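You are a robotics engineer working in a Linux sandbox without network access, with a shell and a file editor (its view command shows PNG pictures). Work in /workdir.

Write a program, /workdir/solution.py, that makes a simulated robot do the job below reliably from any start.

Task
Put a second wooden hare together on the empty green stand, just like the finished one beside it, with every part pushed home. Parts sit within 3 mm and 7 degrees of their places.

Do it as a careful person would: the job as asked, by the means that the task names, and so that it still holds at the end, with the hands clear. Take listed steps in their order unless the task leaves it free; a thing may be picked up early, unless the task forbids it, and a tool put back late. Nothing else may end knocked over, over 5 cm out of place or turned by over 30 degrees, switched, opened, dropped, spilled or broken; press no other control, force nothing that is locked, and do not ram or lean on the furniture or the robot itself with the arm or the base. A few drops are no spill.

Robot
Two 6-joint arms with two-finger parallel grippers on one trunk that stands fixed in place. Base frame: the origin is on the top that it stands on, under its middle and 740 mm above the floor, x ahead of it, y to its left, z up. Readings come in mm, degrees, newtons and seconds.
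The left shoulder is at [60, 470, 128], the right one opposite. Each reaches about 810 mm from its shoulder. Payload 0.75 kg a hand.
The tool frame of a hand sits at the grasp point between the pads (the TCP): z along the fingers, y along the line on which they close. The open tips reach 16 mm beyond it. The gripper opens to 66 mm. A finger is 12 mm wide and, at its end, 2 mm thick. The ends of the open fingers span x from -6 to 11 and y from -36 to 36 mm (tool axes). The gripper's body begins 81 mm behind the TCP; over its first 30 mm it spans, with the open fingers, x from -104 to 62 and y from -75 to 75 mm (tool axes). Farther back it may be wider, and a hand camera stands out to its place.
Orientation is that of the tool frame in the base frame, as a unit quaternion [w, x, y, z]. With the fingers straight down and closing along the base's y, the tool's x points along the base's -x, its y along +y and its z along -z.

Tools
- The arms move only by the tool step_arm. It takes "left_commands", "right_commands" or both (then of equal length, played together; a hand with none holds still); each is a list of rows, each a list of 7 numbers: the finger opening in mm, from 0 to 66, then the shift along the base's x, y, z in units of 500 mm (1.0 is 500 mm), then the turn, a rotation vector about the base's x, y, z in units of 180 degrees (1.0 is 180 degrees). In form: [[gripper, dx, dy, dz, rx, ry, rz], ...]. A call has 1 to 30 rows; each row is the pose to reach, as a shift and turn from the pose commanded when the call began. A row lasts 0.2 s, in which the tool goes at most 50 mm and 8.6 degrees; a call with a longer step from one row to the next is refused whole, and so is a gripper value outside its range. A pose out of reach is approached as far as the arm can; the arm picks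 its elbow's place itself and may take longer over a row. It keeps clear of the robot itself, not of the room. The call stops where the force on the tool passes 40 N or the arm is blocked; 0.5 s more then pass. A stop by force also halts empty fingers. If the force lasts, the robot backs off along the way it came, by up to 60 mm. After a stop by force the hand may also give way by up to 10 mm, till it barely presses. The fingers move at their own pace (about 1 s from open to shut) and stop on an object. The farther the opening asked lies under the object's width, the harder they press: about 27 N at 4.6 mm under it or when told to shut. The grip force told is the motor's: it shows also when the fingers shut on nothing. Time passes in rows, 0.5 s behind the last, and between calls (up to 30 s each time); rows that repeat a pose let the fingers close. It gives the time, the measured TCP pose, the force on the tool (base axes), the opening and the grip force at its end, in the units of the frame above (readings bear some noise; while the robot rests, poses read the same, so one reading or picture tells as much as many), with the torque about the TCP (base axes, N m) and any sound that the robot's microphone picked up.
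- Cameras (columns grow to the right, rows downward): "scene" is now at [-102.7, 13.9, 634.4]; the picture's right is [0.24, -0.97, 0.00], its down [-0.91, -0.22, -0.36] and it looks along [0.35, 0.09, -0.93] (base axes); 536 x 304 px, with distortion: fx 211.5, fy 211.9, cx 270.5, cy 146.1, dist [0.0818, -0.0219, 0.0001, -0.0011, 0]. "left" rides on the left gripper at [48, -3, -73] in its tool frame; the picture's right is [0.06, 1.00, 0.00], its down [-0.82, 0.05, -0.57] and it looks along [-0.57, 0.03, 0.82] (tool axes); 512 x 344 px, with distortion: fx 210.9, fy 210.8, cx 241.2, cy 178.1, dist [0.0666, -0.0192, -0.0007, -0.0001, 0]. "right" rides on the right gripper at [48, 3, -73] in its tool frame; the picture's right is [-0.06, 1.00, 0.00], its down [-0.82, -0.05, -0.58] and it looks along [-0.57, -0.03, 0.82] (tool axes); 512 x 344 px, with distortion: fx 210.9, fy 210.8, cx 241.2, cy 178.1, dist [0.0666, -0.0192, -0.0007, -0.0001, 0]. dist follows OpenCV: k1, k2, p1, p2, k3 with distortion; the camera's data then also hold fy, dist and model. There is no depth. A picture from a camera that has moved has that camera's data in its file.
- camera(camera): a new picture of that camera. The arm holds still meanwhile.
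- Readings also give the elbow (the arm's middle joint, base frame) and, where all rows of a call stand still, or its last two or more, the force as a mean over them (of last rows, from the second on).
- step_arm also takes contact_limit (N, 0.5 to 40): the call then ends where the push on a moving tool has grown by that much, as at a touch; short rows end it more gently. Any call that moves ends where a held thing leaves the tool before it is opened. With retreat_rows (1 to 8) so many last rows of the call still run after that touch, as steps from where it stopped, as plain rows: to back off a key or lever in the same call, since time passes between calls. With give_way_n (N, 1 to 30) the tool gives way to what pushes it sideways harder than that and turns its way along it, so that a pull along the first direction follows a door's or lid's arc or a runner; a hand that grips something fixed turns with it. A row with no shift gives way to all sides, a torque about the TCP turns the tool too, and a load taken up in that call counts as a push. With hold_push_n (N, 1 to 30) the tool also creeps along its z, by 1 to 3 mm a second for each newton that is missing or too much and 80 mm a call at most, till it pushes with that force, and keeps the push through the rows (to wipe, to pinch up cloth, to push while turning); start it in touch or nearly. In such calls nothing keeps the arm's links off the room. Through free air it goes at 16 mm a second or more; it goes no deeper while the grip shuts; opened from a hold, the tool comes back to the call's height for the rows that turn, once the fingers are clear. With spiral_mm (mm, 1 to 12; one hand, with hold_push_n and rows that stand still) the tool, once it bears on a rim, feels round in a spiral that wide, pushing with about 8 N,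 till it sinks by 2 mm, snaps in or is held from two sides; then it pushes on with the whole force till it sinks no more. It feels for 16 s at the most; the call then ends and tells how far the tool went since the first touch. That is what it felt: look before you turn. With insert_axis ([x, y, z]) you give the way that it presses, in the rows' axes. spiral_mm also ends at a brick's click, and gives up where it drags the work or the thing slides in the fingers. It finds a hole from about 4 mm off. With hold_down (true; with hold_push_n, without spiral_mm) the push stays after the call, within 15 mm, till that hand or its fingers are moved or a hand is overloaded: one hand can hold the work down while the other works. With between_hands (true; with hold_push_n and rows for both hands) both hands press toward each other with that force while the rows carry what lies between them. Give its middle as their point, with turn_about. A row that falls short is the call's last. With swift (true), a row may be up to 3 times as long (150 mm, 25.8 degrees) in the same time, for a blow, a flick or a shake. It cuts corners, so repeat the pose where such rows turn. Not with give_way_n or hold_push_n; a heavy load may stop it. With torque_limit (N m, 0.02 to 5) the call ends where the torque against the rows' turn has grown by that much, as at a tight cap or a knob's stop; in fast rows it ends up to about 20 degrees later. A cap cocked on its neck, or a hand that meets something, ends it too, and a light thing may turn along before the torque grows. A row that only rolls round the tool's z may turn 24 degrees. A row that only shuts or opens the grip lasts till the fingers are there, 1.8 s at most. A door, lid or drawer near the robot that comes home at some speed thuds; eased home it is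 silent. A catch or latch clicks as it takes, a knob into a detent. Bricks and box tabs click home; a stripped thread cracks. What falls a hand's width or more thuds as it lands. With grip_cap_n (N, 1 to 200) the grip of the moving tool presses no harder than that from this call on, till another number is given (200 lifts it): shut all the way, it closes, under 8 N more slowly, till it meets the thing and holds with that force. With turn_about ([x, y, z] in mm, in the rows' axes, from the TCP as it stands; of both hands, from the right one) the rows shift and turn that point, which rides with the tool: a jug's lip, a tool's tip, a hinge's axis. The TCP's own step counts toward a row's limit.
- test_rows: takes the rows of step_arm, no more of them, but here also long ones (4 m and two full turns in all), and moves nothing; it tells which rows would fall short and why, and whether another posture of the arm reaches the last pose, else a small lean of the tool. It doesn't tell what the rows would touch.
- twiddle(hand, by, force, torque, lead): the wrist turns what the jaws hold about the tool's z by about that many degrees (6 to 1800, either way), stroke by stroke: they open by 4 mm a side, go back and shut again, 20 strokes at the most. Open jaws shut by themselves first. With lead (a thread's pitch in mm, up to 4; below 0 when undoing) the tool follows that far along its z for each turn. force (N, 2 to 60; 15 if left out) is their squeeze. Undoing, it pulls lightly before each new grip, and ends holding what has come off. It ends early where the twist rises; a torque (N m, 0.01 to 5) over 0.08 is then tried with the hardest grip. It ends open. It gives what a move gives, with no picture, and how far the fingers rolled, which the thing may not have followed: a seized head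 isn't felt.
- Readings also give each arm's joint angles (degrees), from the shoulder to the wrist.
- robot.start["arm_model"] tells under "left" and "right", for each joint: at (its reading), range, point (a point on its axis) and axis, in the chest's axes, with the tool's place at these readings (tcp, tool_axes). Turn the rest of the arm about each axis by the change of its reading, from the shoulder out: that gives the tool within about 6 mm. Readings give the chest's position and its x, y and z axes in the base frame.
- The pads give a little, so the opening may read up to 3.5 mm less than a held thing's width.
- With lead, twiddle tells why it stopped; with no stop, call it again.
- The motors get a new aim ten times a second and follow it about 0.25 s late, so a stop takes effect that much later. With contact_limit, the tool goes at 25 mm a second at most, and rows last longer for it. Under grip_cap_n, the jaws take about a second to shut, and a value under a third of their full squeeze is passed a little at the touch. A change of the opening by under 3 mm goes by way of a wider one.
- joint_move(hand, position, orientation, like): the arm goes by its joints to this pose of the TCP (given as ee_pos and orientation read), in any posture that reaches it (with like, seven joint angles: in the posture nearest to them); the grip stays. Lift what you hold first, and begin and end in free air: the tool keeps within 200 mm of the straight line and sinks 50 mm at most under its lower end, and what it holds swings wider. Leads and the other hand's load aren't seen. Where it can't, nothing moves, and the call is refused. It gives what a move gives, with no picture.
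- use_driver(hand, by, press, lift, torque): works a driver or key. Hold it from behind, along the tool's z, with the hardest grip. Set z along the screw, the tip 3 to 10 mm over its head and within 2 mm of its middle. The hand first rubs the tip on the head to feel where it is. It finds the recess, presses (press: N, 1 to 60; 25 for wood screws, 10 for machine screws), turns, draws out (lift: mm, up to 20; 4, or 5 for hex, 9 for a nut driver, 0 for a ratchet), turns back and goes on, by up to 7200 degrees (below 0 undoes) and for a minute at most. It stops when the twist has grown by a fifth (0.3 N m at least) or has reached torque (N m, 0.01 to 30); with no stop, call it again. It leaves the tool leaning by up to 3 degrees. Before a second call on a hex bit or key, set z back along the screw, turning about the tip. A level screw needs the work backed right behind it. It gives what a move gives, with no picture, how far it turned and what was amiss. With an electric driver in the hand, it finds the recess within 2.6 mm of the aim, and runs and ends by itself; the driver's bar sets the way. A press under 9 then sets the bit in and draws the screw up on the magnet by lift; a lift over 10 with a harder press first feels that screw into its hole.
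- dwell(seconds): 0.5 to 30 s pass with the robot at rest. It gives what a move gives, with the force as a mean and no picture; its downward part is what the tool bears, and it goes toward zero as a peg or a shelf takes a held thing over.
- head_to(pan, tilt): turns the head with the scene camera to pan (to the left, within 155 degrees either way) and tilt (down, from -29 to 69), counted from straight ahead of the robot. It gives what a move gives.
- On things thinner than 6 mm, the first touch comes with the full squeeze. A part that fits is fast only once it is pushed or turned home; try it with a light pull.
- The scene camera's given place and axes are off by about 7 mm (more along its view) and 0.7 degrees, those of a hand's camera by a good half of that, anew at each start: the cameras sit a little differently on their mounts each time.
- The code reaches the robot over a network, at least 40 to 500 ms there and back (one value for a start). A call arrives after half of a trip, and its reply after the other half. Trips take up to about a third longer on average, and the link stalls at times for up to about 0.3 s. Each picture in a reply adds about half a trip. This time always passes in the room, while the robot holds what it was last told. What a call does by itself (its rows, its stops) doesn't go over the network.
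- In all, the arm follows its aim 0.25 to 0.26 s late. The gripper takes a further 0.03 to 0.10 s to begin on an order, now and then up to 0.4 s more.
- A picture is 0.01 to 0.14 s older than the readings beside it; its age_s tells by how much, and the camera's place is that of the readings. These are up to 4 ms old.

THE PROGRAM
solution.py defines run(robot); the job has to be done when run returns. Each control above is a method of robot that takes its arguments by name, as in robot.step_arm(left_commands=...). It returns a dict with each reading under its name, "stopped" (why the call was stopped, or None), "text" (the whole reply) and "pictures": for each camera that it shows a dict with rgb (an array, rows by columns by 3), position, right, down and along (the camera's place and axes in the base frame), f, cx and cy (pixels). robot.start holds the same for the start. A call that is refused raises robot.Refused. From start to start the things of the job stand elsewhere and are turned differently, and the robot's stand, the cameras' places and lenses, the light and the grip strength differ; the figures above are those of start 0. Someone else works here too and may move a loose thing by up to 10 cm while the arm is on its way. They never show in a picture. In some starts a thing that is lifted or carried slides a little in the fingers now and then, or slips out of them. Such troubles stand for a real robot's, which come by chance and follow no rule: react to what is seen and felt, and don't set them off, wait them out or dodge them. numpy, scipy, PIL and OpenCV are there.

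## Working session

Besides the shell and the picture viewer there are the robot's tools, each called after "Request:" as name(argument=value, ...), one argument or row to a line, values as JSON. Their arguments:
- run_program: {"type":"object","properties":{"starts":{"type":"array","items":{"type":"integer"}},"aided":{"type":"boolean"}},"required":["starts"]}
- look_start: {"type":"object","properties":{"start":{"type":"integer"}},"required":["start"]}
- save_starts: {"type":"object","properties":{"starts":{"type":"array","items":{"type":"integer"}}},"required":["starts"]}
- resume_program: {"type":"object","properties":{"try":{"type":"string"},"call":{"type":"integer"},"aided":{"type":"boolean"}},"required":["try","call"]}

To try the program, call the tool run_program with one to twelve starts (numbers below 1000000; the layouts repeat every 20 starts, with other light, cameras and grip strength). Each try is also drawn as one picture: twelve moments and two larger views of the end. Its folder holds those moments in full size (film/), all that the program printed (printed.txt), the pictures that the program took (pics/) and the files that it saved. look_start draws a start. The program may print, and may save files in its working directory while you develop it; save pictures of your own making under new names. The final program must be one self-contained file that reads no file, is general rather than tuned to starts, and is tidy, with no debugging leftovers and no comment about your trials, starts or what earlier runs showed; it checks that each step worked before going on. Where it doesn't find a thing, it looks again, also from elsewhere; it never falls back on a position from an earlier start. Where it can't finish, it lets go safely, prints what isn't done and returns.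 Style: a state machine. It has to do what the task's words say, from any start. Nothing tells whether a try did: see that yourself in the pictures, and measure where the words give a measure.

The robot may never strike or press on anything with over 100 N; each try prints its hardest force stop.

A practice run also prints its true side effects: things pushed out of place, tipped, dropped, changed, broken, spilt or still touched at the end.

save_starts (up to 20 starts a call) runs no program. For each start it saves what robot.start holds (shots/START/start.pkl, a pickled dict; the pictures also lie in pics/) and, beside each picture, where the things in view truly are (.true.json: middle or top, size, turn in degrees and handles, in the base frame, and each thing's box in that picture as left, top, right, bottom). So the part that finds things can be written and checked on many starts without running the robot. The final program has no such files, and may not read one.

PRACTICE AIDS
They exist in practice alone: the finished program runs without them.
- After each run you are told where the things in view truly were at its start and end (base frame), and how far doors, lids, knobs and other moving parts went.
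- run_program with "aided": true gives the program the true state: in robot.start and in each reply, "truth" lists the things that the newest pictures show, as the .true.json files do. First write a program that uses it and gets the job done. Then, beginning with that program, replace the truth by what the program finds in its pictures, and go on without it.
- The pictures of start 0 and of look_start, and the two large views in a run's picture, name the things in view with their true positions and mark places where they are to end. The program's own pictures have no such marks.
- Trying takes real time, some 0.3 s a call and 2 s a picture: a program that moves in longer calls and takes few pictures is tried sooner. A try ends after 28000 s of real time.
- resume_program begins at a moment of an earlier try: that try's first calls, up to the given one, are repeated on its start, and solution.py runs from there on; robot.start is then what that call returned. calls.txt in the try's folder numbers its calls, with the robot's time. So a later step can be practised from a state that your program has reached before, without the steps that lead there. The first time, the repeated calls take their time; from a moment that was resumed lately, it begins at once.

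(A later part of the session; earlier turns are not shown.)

```bash
cd /workdir; cat src/e_arm.py src/f_room.py
```

```text
# ---------------------------------------------------------------- arms

UPPER_ARM, FOREARM, HAND = np.array([59.55, 0, 300]), 300.0, 199.7
JOINT_RANGE = np.array([[-175, 175], [-104, 70], [2, 178], [-175, 175], [12, 126], [-175, 175]], float)
TOOL_TO_HAND = shift(2.9, 0, 16.5)
MAX_OPENING = 66.0


class Blocked(Exception):
    """A move did not get where it was meant to."""


class Arm:
    """One arm: its kinematics, its calibration, and moves that make up for the play of its joints."""

    def __init__(self, robot, side):
        self.robot, self.side = robot, side
        self.sign = 1.0 if side == "right" else -1.0
        self.shoulder = np.add(robot.start["chest position"], robot.start["arm_model"][side]["point"][1])
        self.offsets = np.zeros(6)
        self.lag = np.zeros(6)
        self.strain = np.zeros(3)
        self.grip = MAX_OPENING
        self.read(robot.start)
        self.nominal_mount = inverse(self.tool(self.joints)) @ Picture(robot.start["pictures"][side]).pose
        self.mount = self.nominal_mount
        self.camera_to_hand = inverse(self.mount) @ TOOL_TO_HAND
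        self.rest = self.joints_for(shift(330, -430 * self.sign, 270) @ DOWN)
        self.tint = BOARD_TINT
        self.load = None

    def read(self, reply):
        w, x, y, z = reply[self.side + "_orientation"]
        tool = frame(Rotation.from_quat([x, y, z, w]).as_matrix(), reply[self.side + "_ee_pos"])
        told = np.delete(reply[self.side + "_joint angles"], 2)
        joints = self.solve(tool)
        self.joints = joints if np.all(np.abs(joints - told) < 2) else told
        self.opening = reply[self.side + "_gripper_width"]
        self.force = np.array(reply.get(self.side + "_mean force", reply[self.side + "_force"]))
        self.reply = reply

    def links(self, joints):
        """Elbow, wrist and tool frame at these joint angles."""
        waist = shift(*self.shoulder) @ turn(Z, self.sign * joints[0])
        elbow = waist @ turn(Y, joints[1]) @ shift(*UPPER_ARM) @ turn(Y, joints[2] - 90)
        wrist = elbow @ shift(FOREARM) @ turn(X, self.sign * joints[3]) @ turn(Y, joints[4])
        return elbow, wrist, wrist @ turn(X, self.sign * joints[5]) @ shift(HAND) @ turn(Y, 90)

    def tool(self, joints):
        return self.links(joints)[2]

    def solve(self, tool):
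        """Joint angles for a tool frame; nan where it is out of reach."""
        wrist = tool[:3, 3] - HAND * tool[:3, 2] - self.shoulder
        upper = norm(UPPER_ARM)
        cosine = (wrist @ wrist - upper ** 2 - FOREARM ** 2) / (2 * upper * FOREARM)
        if abs(cosine) > 1:
            return np.full(6, np.nan)
        bend = np.arccos(cosine)
        lean = np.arctan2(norm(wrist[:2]), wrist[2]) - np.arctan2(FOREARM * np.sin(bend), upper + FOREARM * cosine)
        crank = np.arctan2(UPPER_ARM[0], UPPER_ARM[2])
        waist, shoulder, elbow = np.degrees([np.arctan2(wrist[1], wrist[0]), lean - crank, bend + crank])
        m = (turn(Z, waist) @ turn(Y, shoulder + elbow - 90)).T[:3, :3] @ (tool @ turn(Y, -90))[:3, :3]
        roll, pitch, spin = np.degrees([np.arctan2(m[1, 0], -m[2, 0]), np.arccos(np.clip(m[0, 0], -1, 1)),
                                        np.arctan2(m[0, 1], m[0, 2])])
        return np.array([self.sign * waist, shoulder, elbow, self.sign * roll, pitch, self.sign * spin])

    def camera_at(self, joints):
        return self.tool(joints + self.offsets) @ self.mount

    def hand_at(self, joints):
        return self.camera_at(joints) @ self.camera_to_hand

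    @property
    def hand(self):
        return self.hand_at(self.joints)

    def joints_for(self, hand):
        return self.solve(hand @ inverse(self.mount @ self.camera_to_hand)) - self.offsets

    def slack(self, joints):
        """Degrees to the nearest joint limit; negative where the posture is out of reach."""
        if np.isnan(joints).any():
            return -1.0
        stretched = joints[2] - 25
        return min(np.min(joints - JOINT_RANGE[:, 0]), np.min(JOINT_RANGE[:, 1] - joints), stretched)

    def play(self):
        """By how much each joint trails its command; the shoulder's grows with its load."""
        elbow, wrist, _ = self.links(self.joints)
        reach = norm(wrist[:2, 3] - self.shoulder[:2])
        return np.array([0.12, np.clip(0.1 + 0.0016 * reach, 0.4, 0.95), 0.45, 0.2, 0.22, 0.15])

    def call(self, rows, **options):
        rows = [[float(self.grip), *map(float, np.r_[row[:3] / 500, row[3:] / 180])] for row in rows]
        try:
            reply = self.robot.step_arm(**{self.side + "_commands": rows}, **options)
        except self.robot.Refused as refusal:
            raise Blocked(str(refusal)) from refusal
        self.read(reply)
        if self.load and self.opening < 0.6 * self.load.width:
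            raise Blocked(f"the {self.load.kind.name} slipped out of the fingers")
        return reply

    def follow(self, path, pace=45.0):
        """Runs through a list of joint angles, pace mm a row at most."""
        play, last, lag, aims = self.play(), self.joints, self.lag, []
        for joints in path:
            lag = np.where(np.abs(joints - last) > 0.03, np.sign(joints - last) * play, lag)
            aims.append(joints + lag)
            last = joints
        rows, last = [], self.joints + self.lag
        for aim in aims:
            count = 1
            while True:
                poses = [self.tool(last + (aim - last) * k / count) for k in range(count + 1)]
                steps = np.array([difference(b, a) for a, b in zip(poses, poses[1:])])
                excess = max(norm(steps[:, :3]).max() / pace, norm(steps[:, 3:]).max() / 8.2)
                if excess <= 1:
                    break
                count = max(count + 1, int(count * excess))
            rows += poses[1:]
            last = aim
        origin = self.tool(self.joints + self.lag)
        while rows:
            now, rows = rows[:21], rows[21:]
            stopped = self.call([difference(row, origin) for row in now])["stopped"]
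            if stopped:
                self.lag = np.zeros(6)
                raise Blocked(stopped)
            origin = now[-1]
        self.lag = np.clip(last - self.joints, -play, play)

    def line(self, hand, step=8.0):
        """Joint angles along the straight line from here to a pose of the hand."""
        start = self.hand
        change = difference(hand, start)
        count = int(max(norm(change[:3]) / step, norm(change[3:]) / 6)) + 1
        path = [self.joints_for(nudge(start, change * (k + 1) / count)) for k in range(count)]
        if np.isnan(path).any():
            raise Blocked("out of reach")
        return path

    def glide(self, hand, pace=15.0):
        self.follow(self.line(hand, min(pace, 8)), pace)

    def correct(self, hand, point, spread):
        """One small move of a point of the hand toward where it should be.

        Every joint that moves adds some scatter, and one that turns back through its play adds more,
        so only those are moved that are worth it.
        """
        here, before = self.hand, self.joints
        error = difference(hand, here, point) / spread
        effect = np.array([difference(self.hand_at(before + 0.1 * e), here, point) / 0.1 / spread for e in np.eye(6)]).T
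        options = []
        for moved in map(np.array, product((True, False), repeat=6)):
            columns, step = effect[:, moved], np.zeros(6)
            step[moved] = np.linalg.solve(columns.T @ columns + 0.02 * np.eye(moved.sum()), columns.T @ error)
            scatter = moved * np.where(step * self.lag > 0, 0.02, 0.1)
            options.append((np.sum((error - effect @ step) ** 2) + np.sum((effect * scatter) ** 2), step))
        step = min(options, key=itemgetter(0))[1]
        if step.any():
            self.follow([before + step])
            taut = (self.joints - before) * np.sign(step) > 0.05
            self.lag = np.where(taut, np.sign(step) * self.play(), self.lag)

    def creep(self, hand, way, point=(0, 0, 0), stride=2.0, push=3.5, spread=0.4):
        """Inches along a way toward a pose of the hand, keeping a point of it on that line.

        It stops when the hand has fallen push mm behind its orders, and returns the distance left.
        """
        def remaining():
            return difference(hand, self.hand, point)[:3] @ way

        spread = np.r_[spread + 0.3 * np.abs(way), 0.8, 0.8, 0.8]
        behind, left = 0.0, remaining()
        for _ in range(int(max(left, 0) / stride + push) + 5):
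            if left < 0.7 or behind > push:
                break
            step = min(left, stride)
            self.correct(shift(*(step - left) * way) @ hand, point, spread)
            done, left = left - remaining(), remaining()
            behind = behind + step - done if done < 0.6 * step else behind / 3
        self.strain = self.strain + behind * way
        return left

    def relax(self):
        """Takes back the orders that the hand could not follow, so that it stops pressing."""
        strain, self.strain = self.strain, np.zeros(3)
        if norm(strain) > 1:
            self.call([np.r_[-strain, 0, 0, 0]])

        self.grip = float(np.clip(opening, 0, MAX_OPENING))
        self.call([np.zeros(6)])

    def shapes(self, joints=None, opening=None):
        """The hand, the forearm and what the hand holds, as they would be at these joint angles."""
        joints = self.joints if joints is None else joints
        elbow, _, tool = self.links(joints + self.offsets)
        hand = tool @ self.mount @ self.camera_to_hand
        held = [(self.load.kind.shape, hand @ self.load.in_hand)] if self.load else []
        return hand_shapes(hand, self.opening if opening is None else opening) + [(FOREARM_SHAPE, elbow)] + held

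    def look(self):
        picture = Picture(self.robot.camera(camera=self.side)["pictures"][self.side], self.tint)
        picture.arm, picture.joints, picture.opening = self, self.joints, self.opening
        return self.place(picture)

    def place(self, picture):
        """Gives one of this arm's pictures its pose according to the calibration."""
        picture.pose = self.camera_at(picture.joints)
        picture.riders = hand_shapes(picture.pose @ self.camera_to_hand, picture.opening)[:2]
        return picture

    def viewpoint(self, target, azimuth, elevation, distance):
        """The pose of the hand whose camera looks at a point, just clear of the fingers."""
        hand = turn(Z, azimuth) @ turn(Y, elevation - 63) @ DOWN
        eye = target - distance * (turn(Z, azimuth) @ turn(Y, elevation))[:3, 0]
        return shift(*(eye - (hand @ inverse(self.camera_to_hand))[:3, 3])) @ hand

    def find_fingers(self, pictures):
        """Measures how the camera sits on the hand, from the open fingers in its pictures."""
        view = copy.copy(pictures[0])
        view.pose, view.riders = np.eye(4), []
        view.image = np.mean([picture.image for picture in pictures], 0)
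        view.paints = np.broadcast_to(1 / (1 + (view.image.mean(2) / 105) ** 6), view.paints.shape)
        ends, roots = fingers(round(view.opening, 1))
        pose = inverse(self.nominal_mount) @ TOOL_TO_HAND
        offsets = np.vstack([grid(16, 1.5) + depth * Z for depth in range(-20, 21, 2)])
        pose = slide([view], ends, pose, offsets, [(roots, pose)])[1]
        for reaches in ((8, 6, 4), (4, 3, 2, 2)):
            pose = fit([view], ends, pose, stiffness((4, 4, 4, 0.2, 0.2, 0.2)), [(roots, pose)], reaches).pose
        self.camera_to_hand = pose
        self.mount = TOOL_TO_HAND @ inverse(pose)


def calibrate(arms, sightings, stand):
    """Finds joint offsets and camera mounts under which all sightings show the stand in one place.

    A sighting is an arm, its joint angles, the stand's pose in its camera, and a weighting matrix.
    """
    seats = [TOOL_TO_HAND @ inverse(arm.camera_to_hand) for arm in arms]
    spread = np.r_[np.tile([1, 1, 1, 2.5, 1.5, 2, 1.5, 1.5, 1.5, 0.4, 0.4, 0.4], len(arms)), 10, 10, 3]

    def misfit(values):
        for arm, seat, own in zip(arms, seats, values[:-3].reshape(-1, 12)):
            arm.offsets, arm.mount = own[:6], nudge(seat, own[6:], inverse(seat)[:3, 3])
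        pose = nudge(stand, np.r_[values[-3:-1], 0, 0, 0, values[-1]])
        errors = [weight @ difference(arm.camera_at(joints) @ seen, pose, STAND.middle)
                  for arm, joints, seen, weight in sightings]
        return np.concatenate([*errors, values / spread])

    values = least_squares(misfit, np.zeros(len(spread)), loss="soft_l1", xtol=1e-4).x
    misfit(values)
    return nudge(stand, np.r_[values[-3:-1], 0, 0, 0, values[-1]])
# ---------------------------------------------------------------- the room

TABLE = Shape([(box(-900, 900, -1200, 1200, -50, 0), OAK)])
TABLE.skin = np.zeros((0, 3))
LOOKOUTS = (45, 0), (60, 10), (30, 30), (45, 40), (60, 50), (75, 40), (60, 110), (80, 120)


@dataclass(eq=False)
class Part:
    kind: Kind
    pose: np.ndarray                # where it lies
    certainty: np.ndarray           # information matrix of that pose
    in_hand: np.ndarray = None      # while it is held: its pose in the hand's frame,
    gripped: np.ndarray = None      # that pose as it was after the grip or the last slip,
    width: float = 0.0              # and the opening of the fingers

    @property
    def middle(self):
        return carry(self.pose, self.kind.shape.middle)


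class Room:
    """What is known to stand where, and the ways that keep clear of it."""

    def __init__(self, arms):
        self.arms = arms
        self.stand = self.board = self.model = None
        self.loose, self.unknown = [], []
        self.fitted, self.hare = [], STAND

    def set_fitted(self, fitted):
        self.fitted, self.hare = fitted, assembly(fitted)

    def free_seats(self, kind):
        return [number for number in range(len(kind.seats)) if (kind, number) not in self.fitted]

    def missing(self):
        """The kinds of which a part is needed but not yet found."""
        return [kind for kind in KINDS if sum(part.kind is kind for part in self.loose) < len(self.free_seats(kind))]

    def floor(self):
        return [(TABLE, np.eye(4))] + [(BOARD, self.board)] * (self.board is not None)

    def things(self, without=None):
        standing = [(self.hare, self.stand), (FINISHED_HARE, self.model)]
        standing += [(part.kind.shape, part.pose) for part in self.loose if part is not without and part.in_hand is None]
        return [thing for thing in standing if thing[1] is not None]

    def other(self, arm):
        return self.arms[self.arms[0] is arm]

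    def fixtures(self):
        return [(TRUNK, np.eye(4))] + [(ARM_BASE, shift(*arm.shoulder[:2])) for arm in self.arms]

    def obstacles(self, without=None):
        unknown = [(UNKNOWN_PART, shift(*spot[:2])) for spot in self.unknown]
        return self.floor() + self.things(without) + self.fixtures() + unknown

    def support(self, points):
        """Height of the table, the board or the stand under each point."""
        def over(shape, pose):
            return (np.abs(carry(inverse(pose), points)[..., :2]) < shape.high[:2]).all(-1)

        return np.maximum(over(BOARD, self.board) * BOARD_TOP, over(STAND, self.stand) * STAND_TOP)

    def laid(self, shape, pose):
        """A pose raised or lowered till the shape touches what is under it."""
        points = carry(pose, shape.skin)
        return shift(z=(self.support(points) - points[:, 2]).max()) @ pose

    def route(self, arm, goal, margin):
        """Postures that lead to the goal clear of everything, or None."""
        def raised(joints, height):
            hand = arm.hand_at(joints)
            inward = unit(np.r_[(arm.shoulder - hand[:3, 3])[:2], 0])
            for pull in range(0, 200, 20):
                lifted = arm.joints_for(shift(*(height * Z + pull * inward)) @ hand)
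                if lifted[2] > 30:
                    lifted[5] = joints[5] if abs(lifted[5] - joints[5]) > 90 else lifted[5]
                    return lifted.clip(JOINT_RANGE[:, 0] + 3, JOINT_RANGE[:, 1] - 3)
            return joints

        def clear(a, b):
            sweep = np.abs(b - a) @ [9, 8, 7, 4, 4, 2]
            for share in np.random.default_rng(0).permutation(np.linspace(0, 1, int(sweep / 20) + 2)):
                shapes = arm.shapes(a + (b - a) * share, opening)
                need = min(margin, *(gap + norm(difference(shapes[0][1], hand)[:3]) / 8 for hand, gap in ends))
                if clearance(shapes, obstacles, need) < need:
                    return False
            return True

        opening = max(arm.opening, arm.grip)
        obstacles = self.obstacles() + self.other(arm).shapes()
        ends = [(arm.hand_at(joints), clearance(arm.shapes(joints, opening), obstacles) - 2) for joints in (arm.joints, goal)]
        if ends[1][1] < -4:
            return None
        if clear(arm.joints, goal):
            return [goal]
        heights = (0, 40, 80, 130, 190, 250)
        ups = {h: raised(arm.joints, h) if h else arm.joints for h in heights}
        downs = {h: raised(goal, h) if h else goal for h in heights}
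        can_rise = lru_cache(None)(lambda h: not h or clear(arm.joints, ups[h]))
        can_sink = lru_cache(None)(lambda h: not h or clear(downs[h], goal))
        for up, down in sorted(product(heights, heights), key=sum)[1:]:
            if can_rise(up) and can_sink(down) and clear(ups[up], downs[down]):
                return [ups[up]] * (up > 0) + [downs[down]] * (down > 0) + [goal]
        return None

    def go(self, arm, goal, margin):
        route = self.route(arm, goal, margin) if arm.slack(goal) > 0 else None
        if route is None:
            raise Blocked("no clear way")
        arm.follow(route)
        if norm(difference(arm.hand, arm.hand_at(goal))[:3]) > 25:
            raise Blocked("the arm fell short")

    def park(self, arm):
        if np.abs(arm.joints - arm.rest).max() > 4:
            self.go(arm, arm.rest, 30)

    def travel(self, arm, hand, margin=18.0):
        self.park(self.other(arm))
        self.go(arm, arm.joints_for(hand), margin)

    def hidden(self, point, eye, others):
        """Whether one of these things stands between an eye and a point."""
        for shape, pose in others:
            back = inverse(pose)
            if any(entry(piece, carry(back, eye), carry(back, [point]))[0] < 0.9 for piece in shape.pieces):
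                return True
        return False

    def lookouts(self, point, earlier, others, distance, elevation=45):
        """Arms and hand poses for a close look at a point: first those that add most to earlier pictures."""
        options, obstacles = [], self.obstacles()
        for arm, azimuth, (slope, extra) in product(self.arms, range(0, 360, 30), LOOKOUTS):
            hand = arm.viewpoint(point, azimuth, slope, distance + extra)
            joints, eye = arm.joints_for(hand), carry(hand, inverse(arm.camera_to_hand)[:3, 3])
            if arm.slack(joints) > 5:
                apart = min([angle_between(eye - point, picture.pose[:3, 3] - point) for picture in earlier] + [70])
                cost = extra / 30 + abs(slope - elevation) / 25 - apart / 12 + np.abs(joints - arm.joints).max() / 120
                options.append((cost, arm, hand, joints, eye))
        for _, arm, hand, joints, eye in sorted(options, key=itemgetter(0)):
            if clearance(arm.shapes(joints, MAX_OPENING), obstacles, 22) >= 22 and not self.hidden(point, eye, others):
                yield arm, hand
```

```bash
cd /workdir; cat src/g_planner.py src/h_finder.py
```

```text
# ---------------------------------------------------------------- choosing grasps

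APPROACH = 45.0
HOVER = 18.0
DETOUR = 8.0


def cheapest(options, bound, cost, limit=np.inf):
    """The least cost under limit and its option, given a quick lower bound of the cost."""
    best = np.inf, None
    for least, option in sorted(((bound(*option), option) for option in options), key=itemgetter(0)):
        if least >= min(limit, best[0]):
            break
        price = cost(*option)
        if price < min(limit, best[0]):
            best = price, option
    return best


class Planner:
    """Works out how to take up one part and where to bring it: to a seat, or to a spot for a new grip."""

    def __init__(self, room, part, spots, setbacks):
        self.room, self.part, self.kind, self.setbacks = room, part, part.kind, setbacks
        self.obstacles = room.obstacles(part)
        self.holds = list(product(room.arms, self.kind.grasps))
        self.targets = [(number, spin) for number in room.free_seats(self.kind) for spin in spins(self.kind.turns)]
        self.stopovers = [(room.laid(self.kind.shape, shift(*spot) @ spin @ resting(self.kind.shape, up)), cost)
                          for up, cost in self.kind.rests if np.isfinite(cost) for spot in spots for spin in spins(12)]
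        for name in ("taking", "seat_bound", "seating", "onward_bound", "onward"):
            setattr(self, name, lru_cache(None)(getattr(self, name)))

    def awkwardness(self, arm, hand, *more):
        """The cost of having the hand at these poses, which lie close together; inf where it cannot be."""
        if hand[2, 2] > -0.4:
            return np.inf
        postures = [arm.joints_for(pose) for pose in (hand, *more)]
        slack = min(arm.slack(joints) for joints in postures)
        if slack < 3 or np.ptp(postures, axis=0).max() > 90:
            return np.inf
        misses = [difference(hand, tried) / [30, 30, 30, 20, 20, 20] for which, tried in self.setbacks if which is arm]
        return max(0, 1 - slack / 20) * 2 + sum(8 * np.exp(-miss @ miss) for miss in misses)

    def tightness(self, arm, hand, opening, obstacles):
        """The cost of coming to a pose along the fingers, between these things."""
        as_read = hand @ inverse(arm.tool(arm.joints_for(hand)) @ TOOL_TO_HAND)
        floor, gap = clearance(hand_shapes(hand, opening), obstacles[:2], 2), 8.0
        for back in (0, 15, APPROACH):
            shapes = arm.shapes(arm.joints_for(hand @ shift(z=-back)), opening)[:4]
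            gap = min(gap, clearance(shapes[:1], obstacles[2:], 8), clearance(shapes[1:], obstacles, 14) - 6,
                      clearance(shapes, [(TRUNK, as_read)], 8))
        return np.inf if min(gap, floor) < -2 else (1 - gap / 8) ** 2 * 4 + max(0, 1 - floor) * 4

    def handling(self, arm, grasp, pose):
        """The cost and the finger opening for taking the part from a pose, or for leaving it there."""
        hand = pose @ grasp.hand
        cost = self.awkwardness(arm, hand, hand @ shift(z=-APPROACH), shift(z=30) @ hand)
        best = np.inf, 0
        for spare, extra in ((18, 0), (11, 0.6), (7, 1.5)) if np.isfinite(cost) else ():
            if best[0] > extra:
                opening = min(grasp.width + spare, MAX_OPENING)
                best = min(best, (self.tightness(arm, hand, opening, self.obstacles) + extra, opening))
        return cost + best[0], best[1]

    def taking(self, arm, grasp):
        return self.handling(arm, grasp, self.part.pose)

    def seated(self, number, spin):
        return self.room.stand @ self.kind.seats[number] @ spin

    def fitting(self, arm, grasp, pose):
        """The cost of bringing the part into this seated pose."""
        hand = pose @ grasp.hand
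        hover = pose @ shift(*-(self.kind.travel + HOVER) * self.kind.way) @ grasp.hand
        cost = self.awkwardness(arm, hand, hover, hand @ shift(z=-APPROACH))
        if np.isinf(cost):
            return cost
        hare = [(self.room.hare, self.room.stand)]
        shut, opened = hand_shapes(hand, grasp.width), hand_shapes(hand, grasp.width + 5)
        gap = min(clearance([shut[0], opened[0]], hare, 2), clearance(opened[1:], hare, 8) - 5)
        others = [thing for thing in self.obstacles if thing[0] is not self.room.hare]
        return cost + self.tightness(arm, hand, grasp.width + 5, others) + (np.inf if gap < -1 else max(0, 1 - gap) * 3)

    def seat_bound(self, arm, grasp):
        return min(self.awkwardness(arm, self.seated(*target) @ grasp.hand) for target in self.targets)

    def seating(self, arm, grasp):
        """The cost of the best seat for this grasp, and that seat's number and spin."""
        return cheapest(self.targets, lambda *target: self.awkwardness(arm, self.seated(*target) @ grasp.hand),
                        lambda *target: self.fitting(arm, grasp, self.seated(*target)))

    def direct_bound(self, arm, grasp, pose):
        seat = self.seat_bound(arm, grasp)
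        return seat if np.isinf(seat) else seat + grasp.cost + self.awkwardness(arm, pose @ grasp.hand)

    def direct(self, pose):
        """The cost of the best way from a pose straight to a seat, and its arm and grasp."""
        def cost(arm, grasp):
            seat = self.seating(arm, grasp)[0]
            return seat if np.isinf(seat) else seat + grasp.cost + self.handling(arm, grasp, pose)[0]

        return cheapest(self.holds, lambda arm, grasp: self.direct_bound(arm, grasp, pose), cost)

    def unfinished(self, stop):
        """The cost of a stopover that will take yet another one."""
        return 40 + angle_between(self.stopovers[stop][0][:3, 2], Z) / 10

    def onward_bound(self, stop):
        return min(self.unfinished(stop), *(self.direct_bound(*hold, self.stopovers[stop][0]) for hold in self.holds))

    def onward(self, stop):
        return min(self.unfinished(stop), self.direct(self.stopovers[stop][0])[0])

    def detour(self, holds, limit):
        """The cost of the best way over a stopover for holds (arm, grasp, cost so far), and the hold and the stop."""
        def bound(arm, grasp, spent, stop):
            pose, risk = self.stopovers[stop]
            cost = spent + DETOUR + risk + self.awkwardness(arm, pose @ grasp.hand)
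            return cost + self.onward_bound(stop) if cost < limit else np.inf

        def cost(arm, grasp, spent, stop):
            pose, risk = self.stopovers[stop]
            cost = spent + DETOUR + risk + self.handling(arm, grasp, pose)[0]
            return cost + self.onward(stop) if cost < limit else np.inf

        return cheapest([(*hold, stop) for hold in holds for stop in range(len(self.stopovers))], bound, cost, limit)

    def first_grip(self):
        """The arm, the grasp and the opening with which to take up the part, or None."""
        cost, hold = self.direct(self.part.pose)
        if cost > DETOUR + 2:
            holds = [(arm, grasp, grasp.cost / 2 + self.taking(arm, grasp)[0]) for arm, grasp in self.holds]
            holds = sorted((hold for hold in holds if np.isfinite(hold[2])), key=itemgetter(2))
            hold = self.detour(holds[:40], cost)[1] or hold
        return hold and (*hold[:2], self.taking(*hold[:2])[1])

    def destination(self, arm, may_fit):
        """For the part as it sits in this hand: a seat's number and spin, or else a pose to set it down in."""
        grasp = Grasp(inverse(self.part.in_hand), self.part.width, 0)
        cost, target = self.seating(arm, grasp) if may_fit else (np.inf, None)
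        choice = self.detour([(arm, grasp, 0)], cost)[1] if cost > DETOUR + 4 else None
        return (None, self.stopovers[choice[-1]][0]) if choice else (target, None)
# ---------------------------------------------------------------- finding things

ON_TABLE = (20, 20, 1, 0.3, 0.3, 20)
NEARBY = (3, 3, 1.5, 0.4, 0.4, 2)
SEEN = 0.22
FIELD = np.stack(np.meshgrid(np.arange(-100, 560, 4.0), np.arange(-480, 481, 4.0), [0.0], indexing="ij"), -1)[:, :, 0]
# Views of the stand for the right arm, mirrored for the left: shift of the aim, azimuth, elevation, distance.
SURVEY = (((0, 0), 60, 65, 270), ((0, 0), 10, 60, 230), ((20, -130), 0, 75, 290), ((0, -120), 90, 65, 280),
          ((0, 0), 90, 88, 240), ((0, 0), 130, 50, 250), ((40, -40), 185, 65, 260), ((30, -130), 180, 80, 280))


class Finder:
    """Takes the pictures and keeps the room's knowledge up to date."""

    def __init__(self, robot, room):
        self.robot, self.room = robot, room
        self.head_error, self.head_tint = np.eye(4), BOARD_TINT

    def overview(self, pan=0):
        """A picture from the head, with both arms out of the way."""
        for arm in self.room.arms:
            self.room.park(arm)
        self.robot.head_to(pan=pan, tilt=68)
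        picture = Picture(self.robot.camera(camera="scene")["pictures"]["scene"], self.head_tint)
        picture.pose = self.head_error @ picture.pose
        picture.riders = [shape for arm in self.room.arms for shape in arm.shapes()] + self.room.fixtures()
        return picture

    def look_at(self, point, earlier=(), others=(), distance=190, elevation=45):
        """A list with a close picture of a point, from a side that adds to the earlier ones; empty if there is no way."""
        for arm, hand in islice(self.room.lookouts(point, earlier, others, distance, elevation), 5):
            try:
                arm.grip = MAX_OPENING
                self.room.travel(arm, hand, 20)
                return [arm.look()]
            except Blocked:
                continue
        return []

    def look_round(self, point, count, others=(), distance=190, elevation=45):
        pictures = []
        for _ in range(count):
            pictures += self.look_at(point, pictures, others, distance, elevation)
        return pictures

    # ---- the stand, the finished hare and the board

    def find_stands(self, picture):
        """Finds the empty stand and the finished hare roughly. Returns whether it did."""
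        count, labels, stats, centres = cv2.connectedComponentsWithStats(np.uint8(picture.paints[GREEN] > 0.5))
        places = [picture.on_level(centres[k], STAND_TOP) for k in range(1, count) if stats[k, cv2.CC_STAT_AREA] > 60]
        places = [place for place in places if norm(place) < 800]
        found = []
        for shape, reach in ((STAND, 20), (FINISHED_HARE, 60)):
            poses = [shift(*place[:2]) @ spin for place in places for spin in spins(24)]
            ranked = sorted((slide([picture], shape, pose, grid(reach, 4), band=6) for pose in poses),
                            key=itemgetter(0), reverse=True)
            if not ranked or ranked[0][0] < 0:
                return False
            found.append(best_fit([picture], shape, [pose for _, pose in ranked[:4]],
                                  stiffness((9, 9, 6, 0.7, 0.7, 9)), reaches=(3, 2, 1.5)).pose)
            places = [place for place in places if norm((place - found[0][:3, 3])[:2]) > 70]
        self.room.stand, self.room.model = map(levelled, found)
        self.room.board = self.room.stand @ shift(5)
        return True

    def calibrate(self):
        """Looks at the stand from many sides with each hand. Returns the pictures, or None if it saw too little."""
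        room, sightings, pictures = self.room, [], []
        first_guess = room.stand
        for arm in room.arms:
            arm.find_fingers([arm.look()])
            own = []
            for (dx, dy), azimuth, elevation, distance in SURVEY:
                target = room.stand[:3, 3] + [dx, dy * arm.sign, 10]
                try:
                    room.travel(arm, arm.viewpoint(target, azimuth * arm.sign, elevation, distance), 35)
                except Blocked:
                    continue
                picture, others = arm.look(), [(FINISHED_HARE, room.model)]
                own.append(picture)
                pose = slide([picture], STAND, room.stand, grid(60, 4), others, 7)[1]
                found = fit([picture], STAND, pose, stiffness((15, 15, 15, 4, 4, 4)), others, (10, 7, 5, 3, 2, 1.5, 1.5))
                if found.score > 0.35 and found.count > 80:
                    weight = np.linalg.cholesky(loosened(found.information / 2, [0.3] * 3 + [0.15] * 3)).T
                    sightings.append((arm, picture.joints, inverse(picture.pose) @ found.pose, weight))
                    room.stand = calibrate(room.arms, sightings, first_guess)
            if sum(sighting[0] is arm for sighting in sightings) < 4:
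                return None
            arm.find_fingers(own)
            room.stand = calibrate(room.arms, sightings, first_guess)
            arm.tint = board_tint([arm.place(picture) for picture in own], room.stand @ shift(5))
            pictures += own
        for picture in pictures:
            picture.arm.place(picture).balance(picture.arm.tint)
        correction = room.stand @ inverse(first_guess)
        room.model = correction @ room.model
        room.board = self.measure(pictures, BOARD, correction @ room.board)
        pictures.insert(0, self.calibrate_head())
        room.model = self.measure(pictures, FINISHED_HARE, room.model)
        return pictures

    def calibrate_head(self):
        """Corrects the head camera's pose and tint by the stand and the board. Returns its picture."""
        picture, things = self.overview(), joined([(BOARD, self.room.board), (STAND, self.room.stand)])
        pose = slide([picture], things, np.eye(4), grid(40, 3), band=6)[1]
        error = inverse(fit([picture], things, pose, stiffness((9, 9, 9, 0.8, 0.8, 1)), reaches=(4, 3, 2, 1.5, 1.5)).pose)
        picture.pose, self.head_error = error @ picture.pose, error @ self.head_error
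        self.head_tint = board_tint([picture], self.room.board)
        picture.balance(self.head_tint)
        return picture

    def measure(self, pictures, shape, pose, reach=24):
        """The pose of one of the big things that stand level on the table."""
        others = [thing for thing in self.room.things() if thing[0] is not shape]
        pose = slide(pictures, shape, pose, grid(reach, 3), others, 4)[1]
        return levelled(fit(pictures, shape, pose, stiffness(ON_TABLE), others, (8, 5, 3, 2, 1.5)).pose)

    # ---- loose parts

    def take_stock(self):
        """Forgets the parts that are no longer where they were, and follows the stand. Returns the overview."""
        room, picture = self.room, self.overview()
        room.loose = [part for part in room.loose
                      if vote([picture], [part.kind.paint], part.middle + grid(7, 2)[None], []).max() > 0.2]
        pose = slide([picture], room.hare, room.stand, grid(120, 4), band=6)[1]
        if norm(difference(pose, room.stand)[:3]) > 12:
            turned_poses = (slide([picture], room.hare, pose @ spin, grid(12, 3), band=6) for spin in spins(36))
            room.stand = max(turned_poses, key=itemgetter(0))[1]
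            room.stand = self.measure([picture] + self.look_round(room.stand[:3, 3], 2, distance=260), room.hare, room.stand)
        return picture

    def spots(self, pictures):
        """Places that show the paint of a missing part, the likeliest first: (strength, paint, point)."""
        room = self.room
        paints = sorted({kind.paint for kind in room.missing()})
        ground, known = FIELD + room.support(FIELD)[..., None] * Z, room.things() + [(BOARD, room.board)]
        spots = []
        for paint, votes in zip(paints, np.max([vote(pictures, paints, ground + h * Z, known) for h in (6, 20)], 0)):
            blobs = gaussian_filter(votes, 1.3) - gaussian_filter(votes, 12)
            peaks = (blobs == maximum_filter(blobs, 9)) & (blobs > 0.12)
            spots += [(strength, paint, point + 12 * Z) for strength, point in zip(blobs[peaks], ground[peaks])]
        return sorted(spots, key=itemgetter(0), reverse=True)

    def search(self, pictures, patience):
        """Inspects the likeliest spots till all parts are known, or till too many spots have held none."""
        room, tried = self.room, []
        slots = [carry(room.board @ slot, EAR.shape.middle) for slot in RACK_SLOTS]
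        while room.missing() and patience:
            spots = [spot for spot in self.spots(pictures) if all(norm(spot[2] - point) > 25 for point in tried)]
            room.unknown = [point for strength, _, point in spots if strength > 0.3]
            if EAR in room.missing() and slots:
                point = slots.pop()
                if all(norm(part.middle - point) > 10 for part in room.loose):
                    self.inspect(point, [EAR])
            elif spots:
                _, paint, point = spots[0]
                tried.append(point)
                patience -= not self.inspect(point, [kind for kind in room.missing() if kind.paint == paint])
            else:
                break
        room.unknown = []

    def sweep(self):
        """Hand pictures that together cover the table round the board."""
        points = [carry(self.room.board, [x, y, 0]) for y, x in product((-300, -100, 100, 300), (-120, 120))]
        return [picture for point in points for picture in self.look_at(point, distance=280, elevation=70)]

    def inspect(self, point, kinds):
        """Looks at a spot from two sides and notes the part that lies there. Returns whether there is one."""
        room = self.room
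        others = room.things() + room.fixtures()
        pictures = self.look_round(point, 2, others)
        for picture in pictures:
            picture.paints = picture.paints * (1 - cover(picture, room.things()))
        if not pictures:
            return False
        found, kind = max(((self.identify(pictures, kind, point), kind) for kind in kinds), key=lambda pair: evidence(pair[0]))
        if found.score < SEEN or found.count < 40:
            return False
        room.loose.append(self.squared(Part(kind, found.pose, loosened(found.information, (2.5, 2.5, 2, 0.7, 0.7, 0.7)))))
        return True

    def identify(self, pictures, kind, point):
        """The best fit of a kind of part near a point, among all the ways in which it can lie."""
        room, shape = self.room, kind.shape
        beyond = np.abs(carry(inverse(room.board), point)[:2]) - BOARD.high[:2]
        outward = room.board[:3, beyond.argmax()] * np.sign(carry(inverse(room.board), point)[beyond.argmax()])
        attitudes = [spin @ resting(shape, up) for up, _ in kind.rests for spin in spins(18)]
        if abs(beyond.max()) < 50:
            attitudes += [turn(np.cross(Z, outward), lean) @ pose for lean in (10, 22) for pose in attitudes[:18]]
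        poses = [shift(*point[:2]) @ attitude for attitude in attitudes]
        for reach, step, keep in ((32, 4, 30), (4.5, 1.5, 8)):
            ranked = sorted((slide(pictures, shape, room.laid(shape, pose), grid(reach, step), band=1 + step / 2) for pose in poses),
                            key=itemgetter(0), reverse=True)
            poses = [pose for _, pose in ranked[:keep]]
        if kind is EAR:
            poses += [slide(pictures, shape, room.board @ slot, grid(6, 1.5))[1] for slot in RACK_SLOTS
                      if norm(carry(room.board @ slot, shape.middle) - point) < 30]
        others, prior = room.things() + [(BOARD, room.board)], stiffness((6, 6, 2, 8, 8, 12))
        found = best_fit(pictures, shape, poses, prior, others, (5, 3, 2, 1.5))
        return fit(pictures, shape, found.pose, prior, others, (2.5, 1.5, 1.5))

    def squared(self, part):
        """An ear that stands in the rack is turned just as the rack is."""
        for slot in RACK_SLOTS if part.kind is EAR else ():
            error = difference(self.room.board @ slot, part.pose, EAR.shape.middle)
            if norm(error[:3]) < 8 and norm(error[3:]) < 25:
                part.pose = nudge(part.pose, error * [0, 0, 0, 1, 1, 1], EAR.shape.middle)
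                part.certainty = part.certainty + stiffness((99, 99, 99, 0.5, 0.5, 0.5))
        return part

    def see_loose(self, arm, part):
        """Refines a loose part's pose from where the hand is. Returns whether the part is there."""
        picture, shape = arm.look(), part.kind.shape
        others = self.room.things(part) + [(BOARD, self.room.board)]
        found = best_fit([picture], shape, [part.pose, slide([picture], shape, part.pose, grid(7, 1), others)[1]],
                         part.certainty, others)
        part.pose, part.certainty = found.pose, loosened(found.information, (0.7, 0.7, 0.7, 0.3, 0.3, 0.3))
        self.squared(part)
        return found.score > SEEN

    def free_spots(self, picture, part):
        """Flat places with room round them, where a part can be set down."""
        room, spots = self.room, []
        things = room.things(part) + room.fixtures()
        holders = carry(room.board, [piece.middle for piece in BOARD.pieces[1:]])
        for x, y in product((-135, -45, 45, 135), range(-220, 221, 40)):
            spot = carry(room.board, [x, y, 0])
            firm = abs(x) < BOARD.high[0] or vote([picture], [OAK], spot + grid(40, 8)[None], []).min() > 0.1
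            gap = min(clearance([(UNKNOWN_PART, shift(*spot))], things, 60), norm(holders - spot).min() - 50)
            if firm and gap > 10:
                spots.append((abs(spot[1]) / 4 - gap, spot))
        return [spot for _, spot in sorted(spots, key=itemgetter(0))[:6]]

    # ---- the held part and the hare

    def see_held(self, picture, part, guesses=()):
        """Measures how a part sits in the fingers, also after it has slid. Returns whether it was seen."""
        hand, shape = picture.arm.hand, part.kind.shape
        others, prior = self.room.things(part) + [(BOARD, self.room.board)], stiffness((1.2, 0.5, 1.2, 1.5, 3, 1.5), hand)
        found = best_fit([picture], shape, [hand @ guess for guess in guesses or [part.gripped]], prior, others)
        slid = norm(difference(found.pose, hand @ part.gripped, shape.middle) / [2, 2, 2, 4, 4, 4]) > 1
        if found.score < 0.35 or slid:
            offsets = grid(14, 1.5)[:, [0, 2, 1]] @ hand[:3, :3].T
            poses = (nudge(found.pose, np.r_[0, 0, 0, angle * hand[:3, 1]], shape.middle) for angle in range(-48, 49, 6))
            ranked = sorted((slide([picture], shape, pose, offsets, others, 1.2) for pose in poses), key=itemgetter(0), reverse=True)
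            moved = best_fit([picture], shape, [found.pose] + [pose for _, pose in ranked[:3]], prior, others)
            if evidence(moved) > evidence(found) + 0.03 * found.count:
                found, slid = moved, True
        if found.score > SEEN:
            part.in_hand = inverse(hand) @ found.pose
            part.gripped = part.in_hand if slid or guesses else part.gripped
        part.pose = hand @ part.in_hand
        return found.score > SEEN

    def see_hare(self, picture, others):
        """Measures where the unfinished hare stands. Returns whether it was seen."""
        room = self.room
        others = others + [thing for thing in room.things() if thing[0] is not room.hare]
        poses = [room.stand, slide([picture], room.hare, room.stand, grid(9, 1.5), others)[1]]
        found = best_fit([picture], room.hare, poses, stiffness(NEARBY), others)
        if found.score > SEEN:
            room.stand = found.pose
        return found.score > SEEN

    def see_seat(self, arm, part, number):
        """Measures the held part and its seat in one picture. Returns the seat's pose."""
        room, picture, host = self.room, arm.look(), HOSTS.get(part.kind)
        held = self.see_held(picture, part)
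        others = [(part.kind.shape, part.pose)]
        if not (held and self.see_hare(picture, others)):
            raise Blocked(f"lost sight of the {part.kind.name}'s seat" if held else f"lost sight of the {part.kind.name}")
        stand = room.stand
        if host:
            others.append((assembly([entry for entry in room.fitted if entry[0] is not host]), stand))
            found = fit([picture], host.shape, stand @ host.seats[0], stiffness((0.6, 0.6, 0.6, 0.5, 0.5, 3)), others, (3, 2, 1.5))
            stand = found.pose @ inverse(host.seats[0])
        return stand @ part.kind.seats[number]

    def judge(self, pictures, kind, number):
        """Measures one part of the hare against the rest. Returns its fit, and its pose against its seat."""
        room, seat = self.room, kind.seats[number]
        rest = assembly([entry for entry in room.fitted if entry != (kind, number)])
        others = [thing for thing in room.things() if thing[0] is not room.hare]
        prior = stiffness(np.r_[0.8 + 3 * np.abs(kind.way), 3, 3, 4], room.stand @ seat)
        results = []
        for out in range(0, int(kind.travel) + 5, 4):
            guesses = [(rest, room.stand, stiffness(NEARBY)), (kind.shape, room.stand @ seat @ shift(*-out * kind.way), prior)]
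            stand, found = fit_together(pictures, guesses, others)
            results.append((found, inverse(stand.pose @ seat) @ found.pose))
            if found.score > 0.35:
                break
        return max(results, key=lambda result: evidence(result[0]))
```

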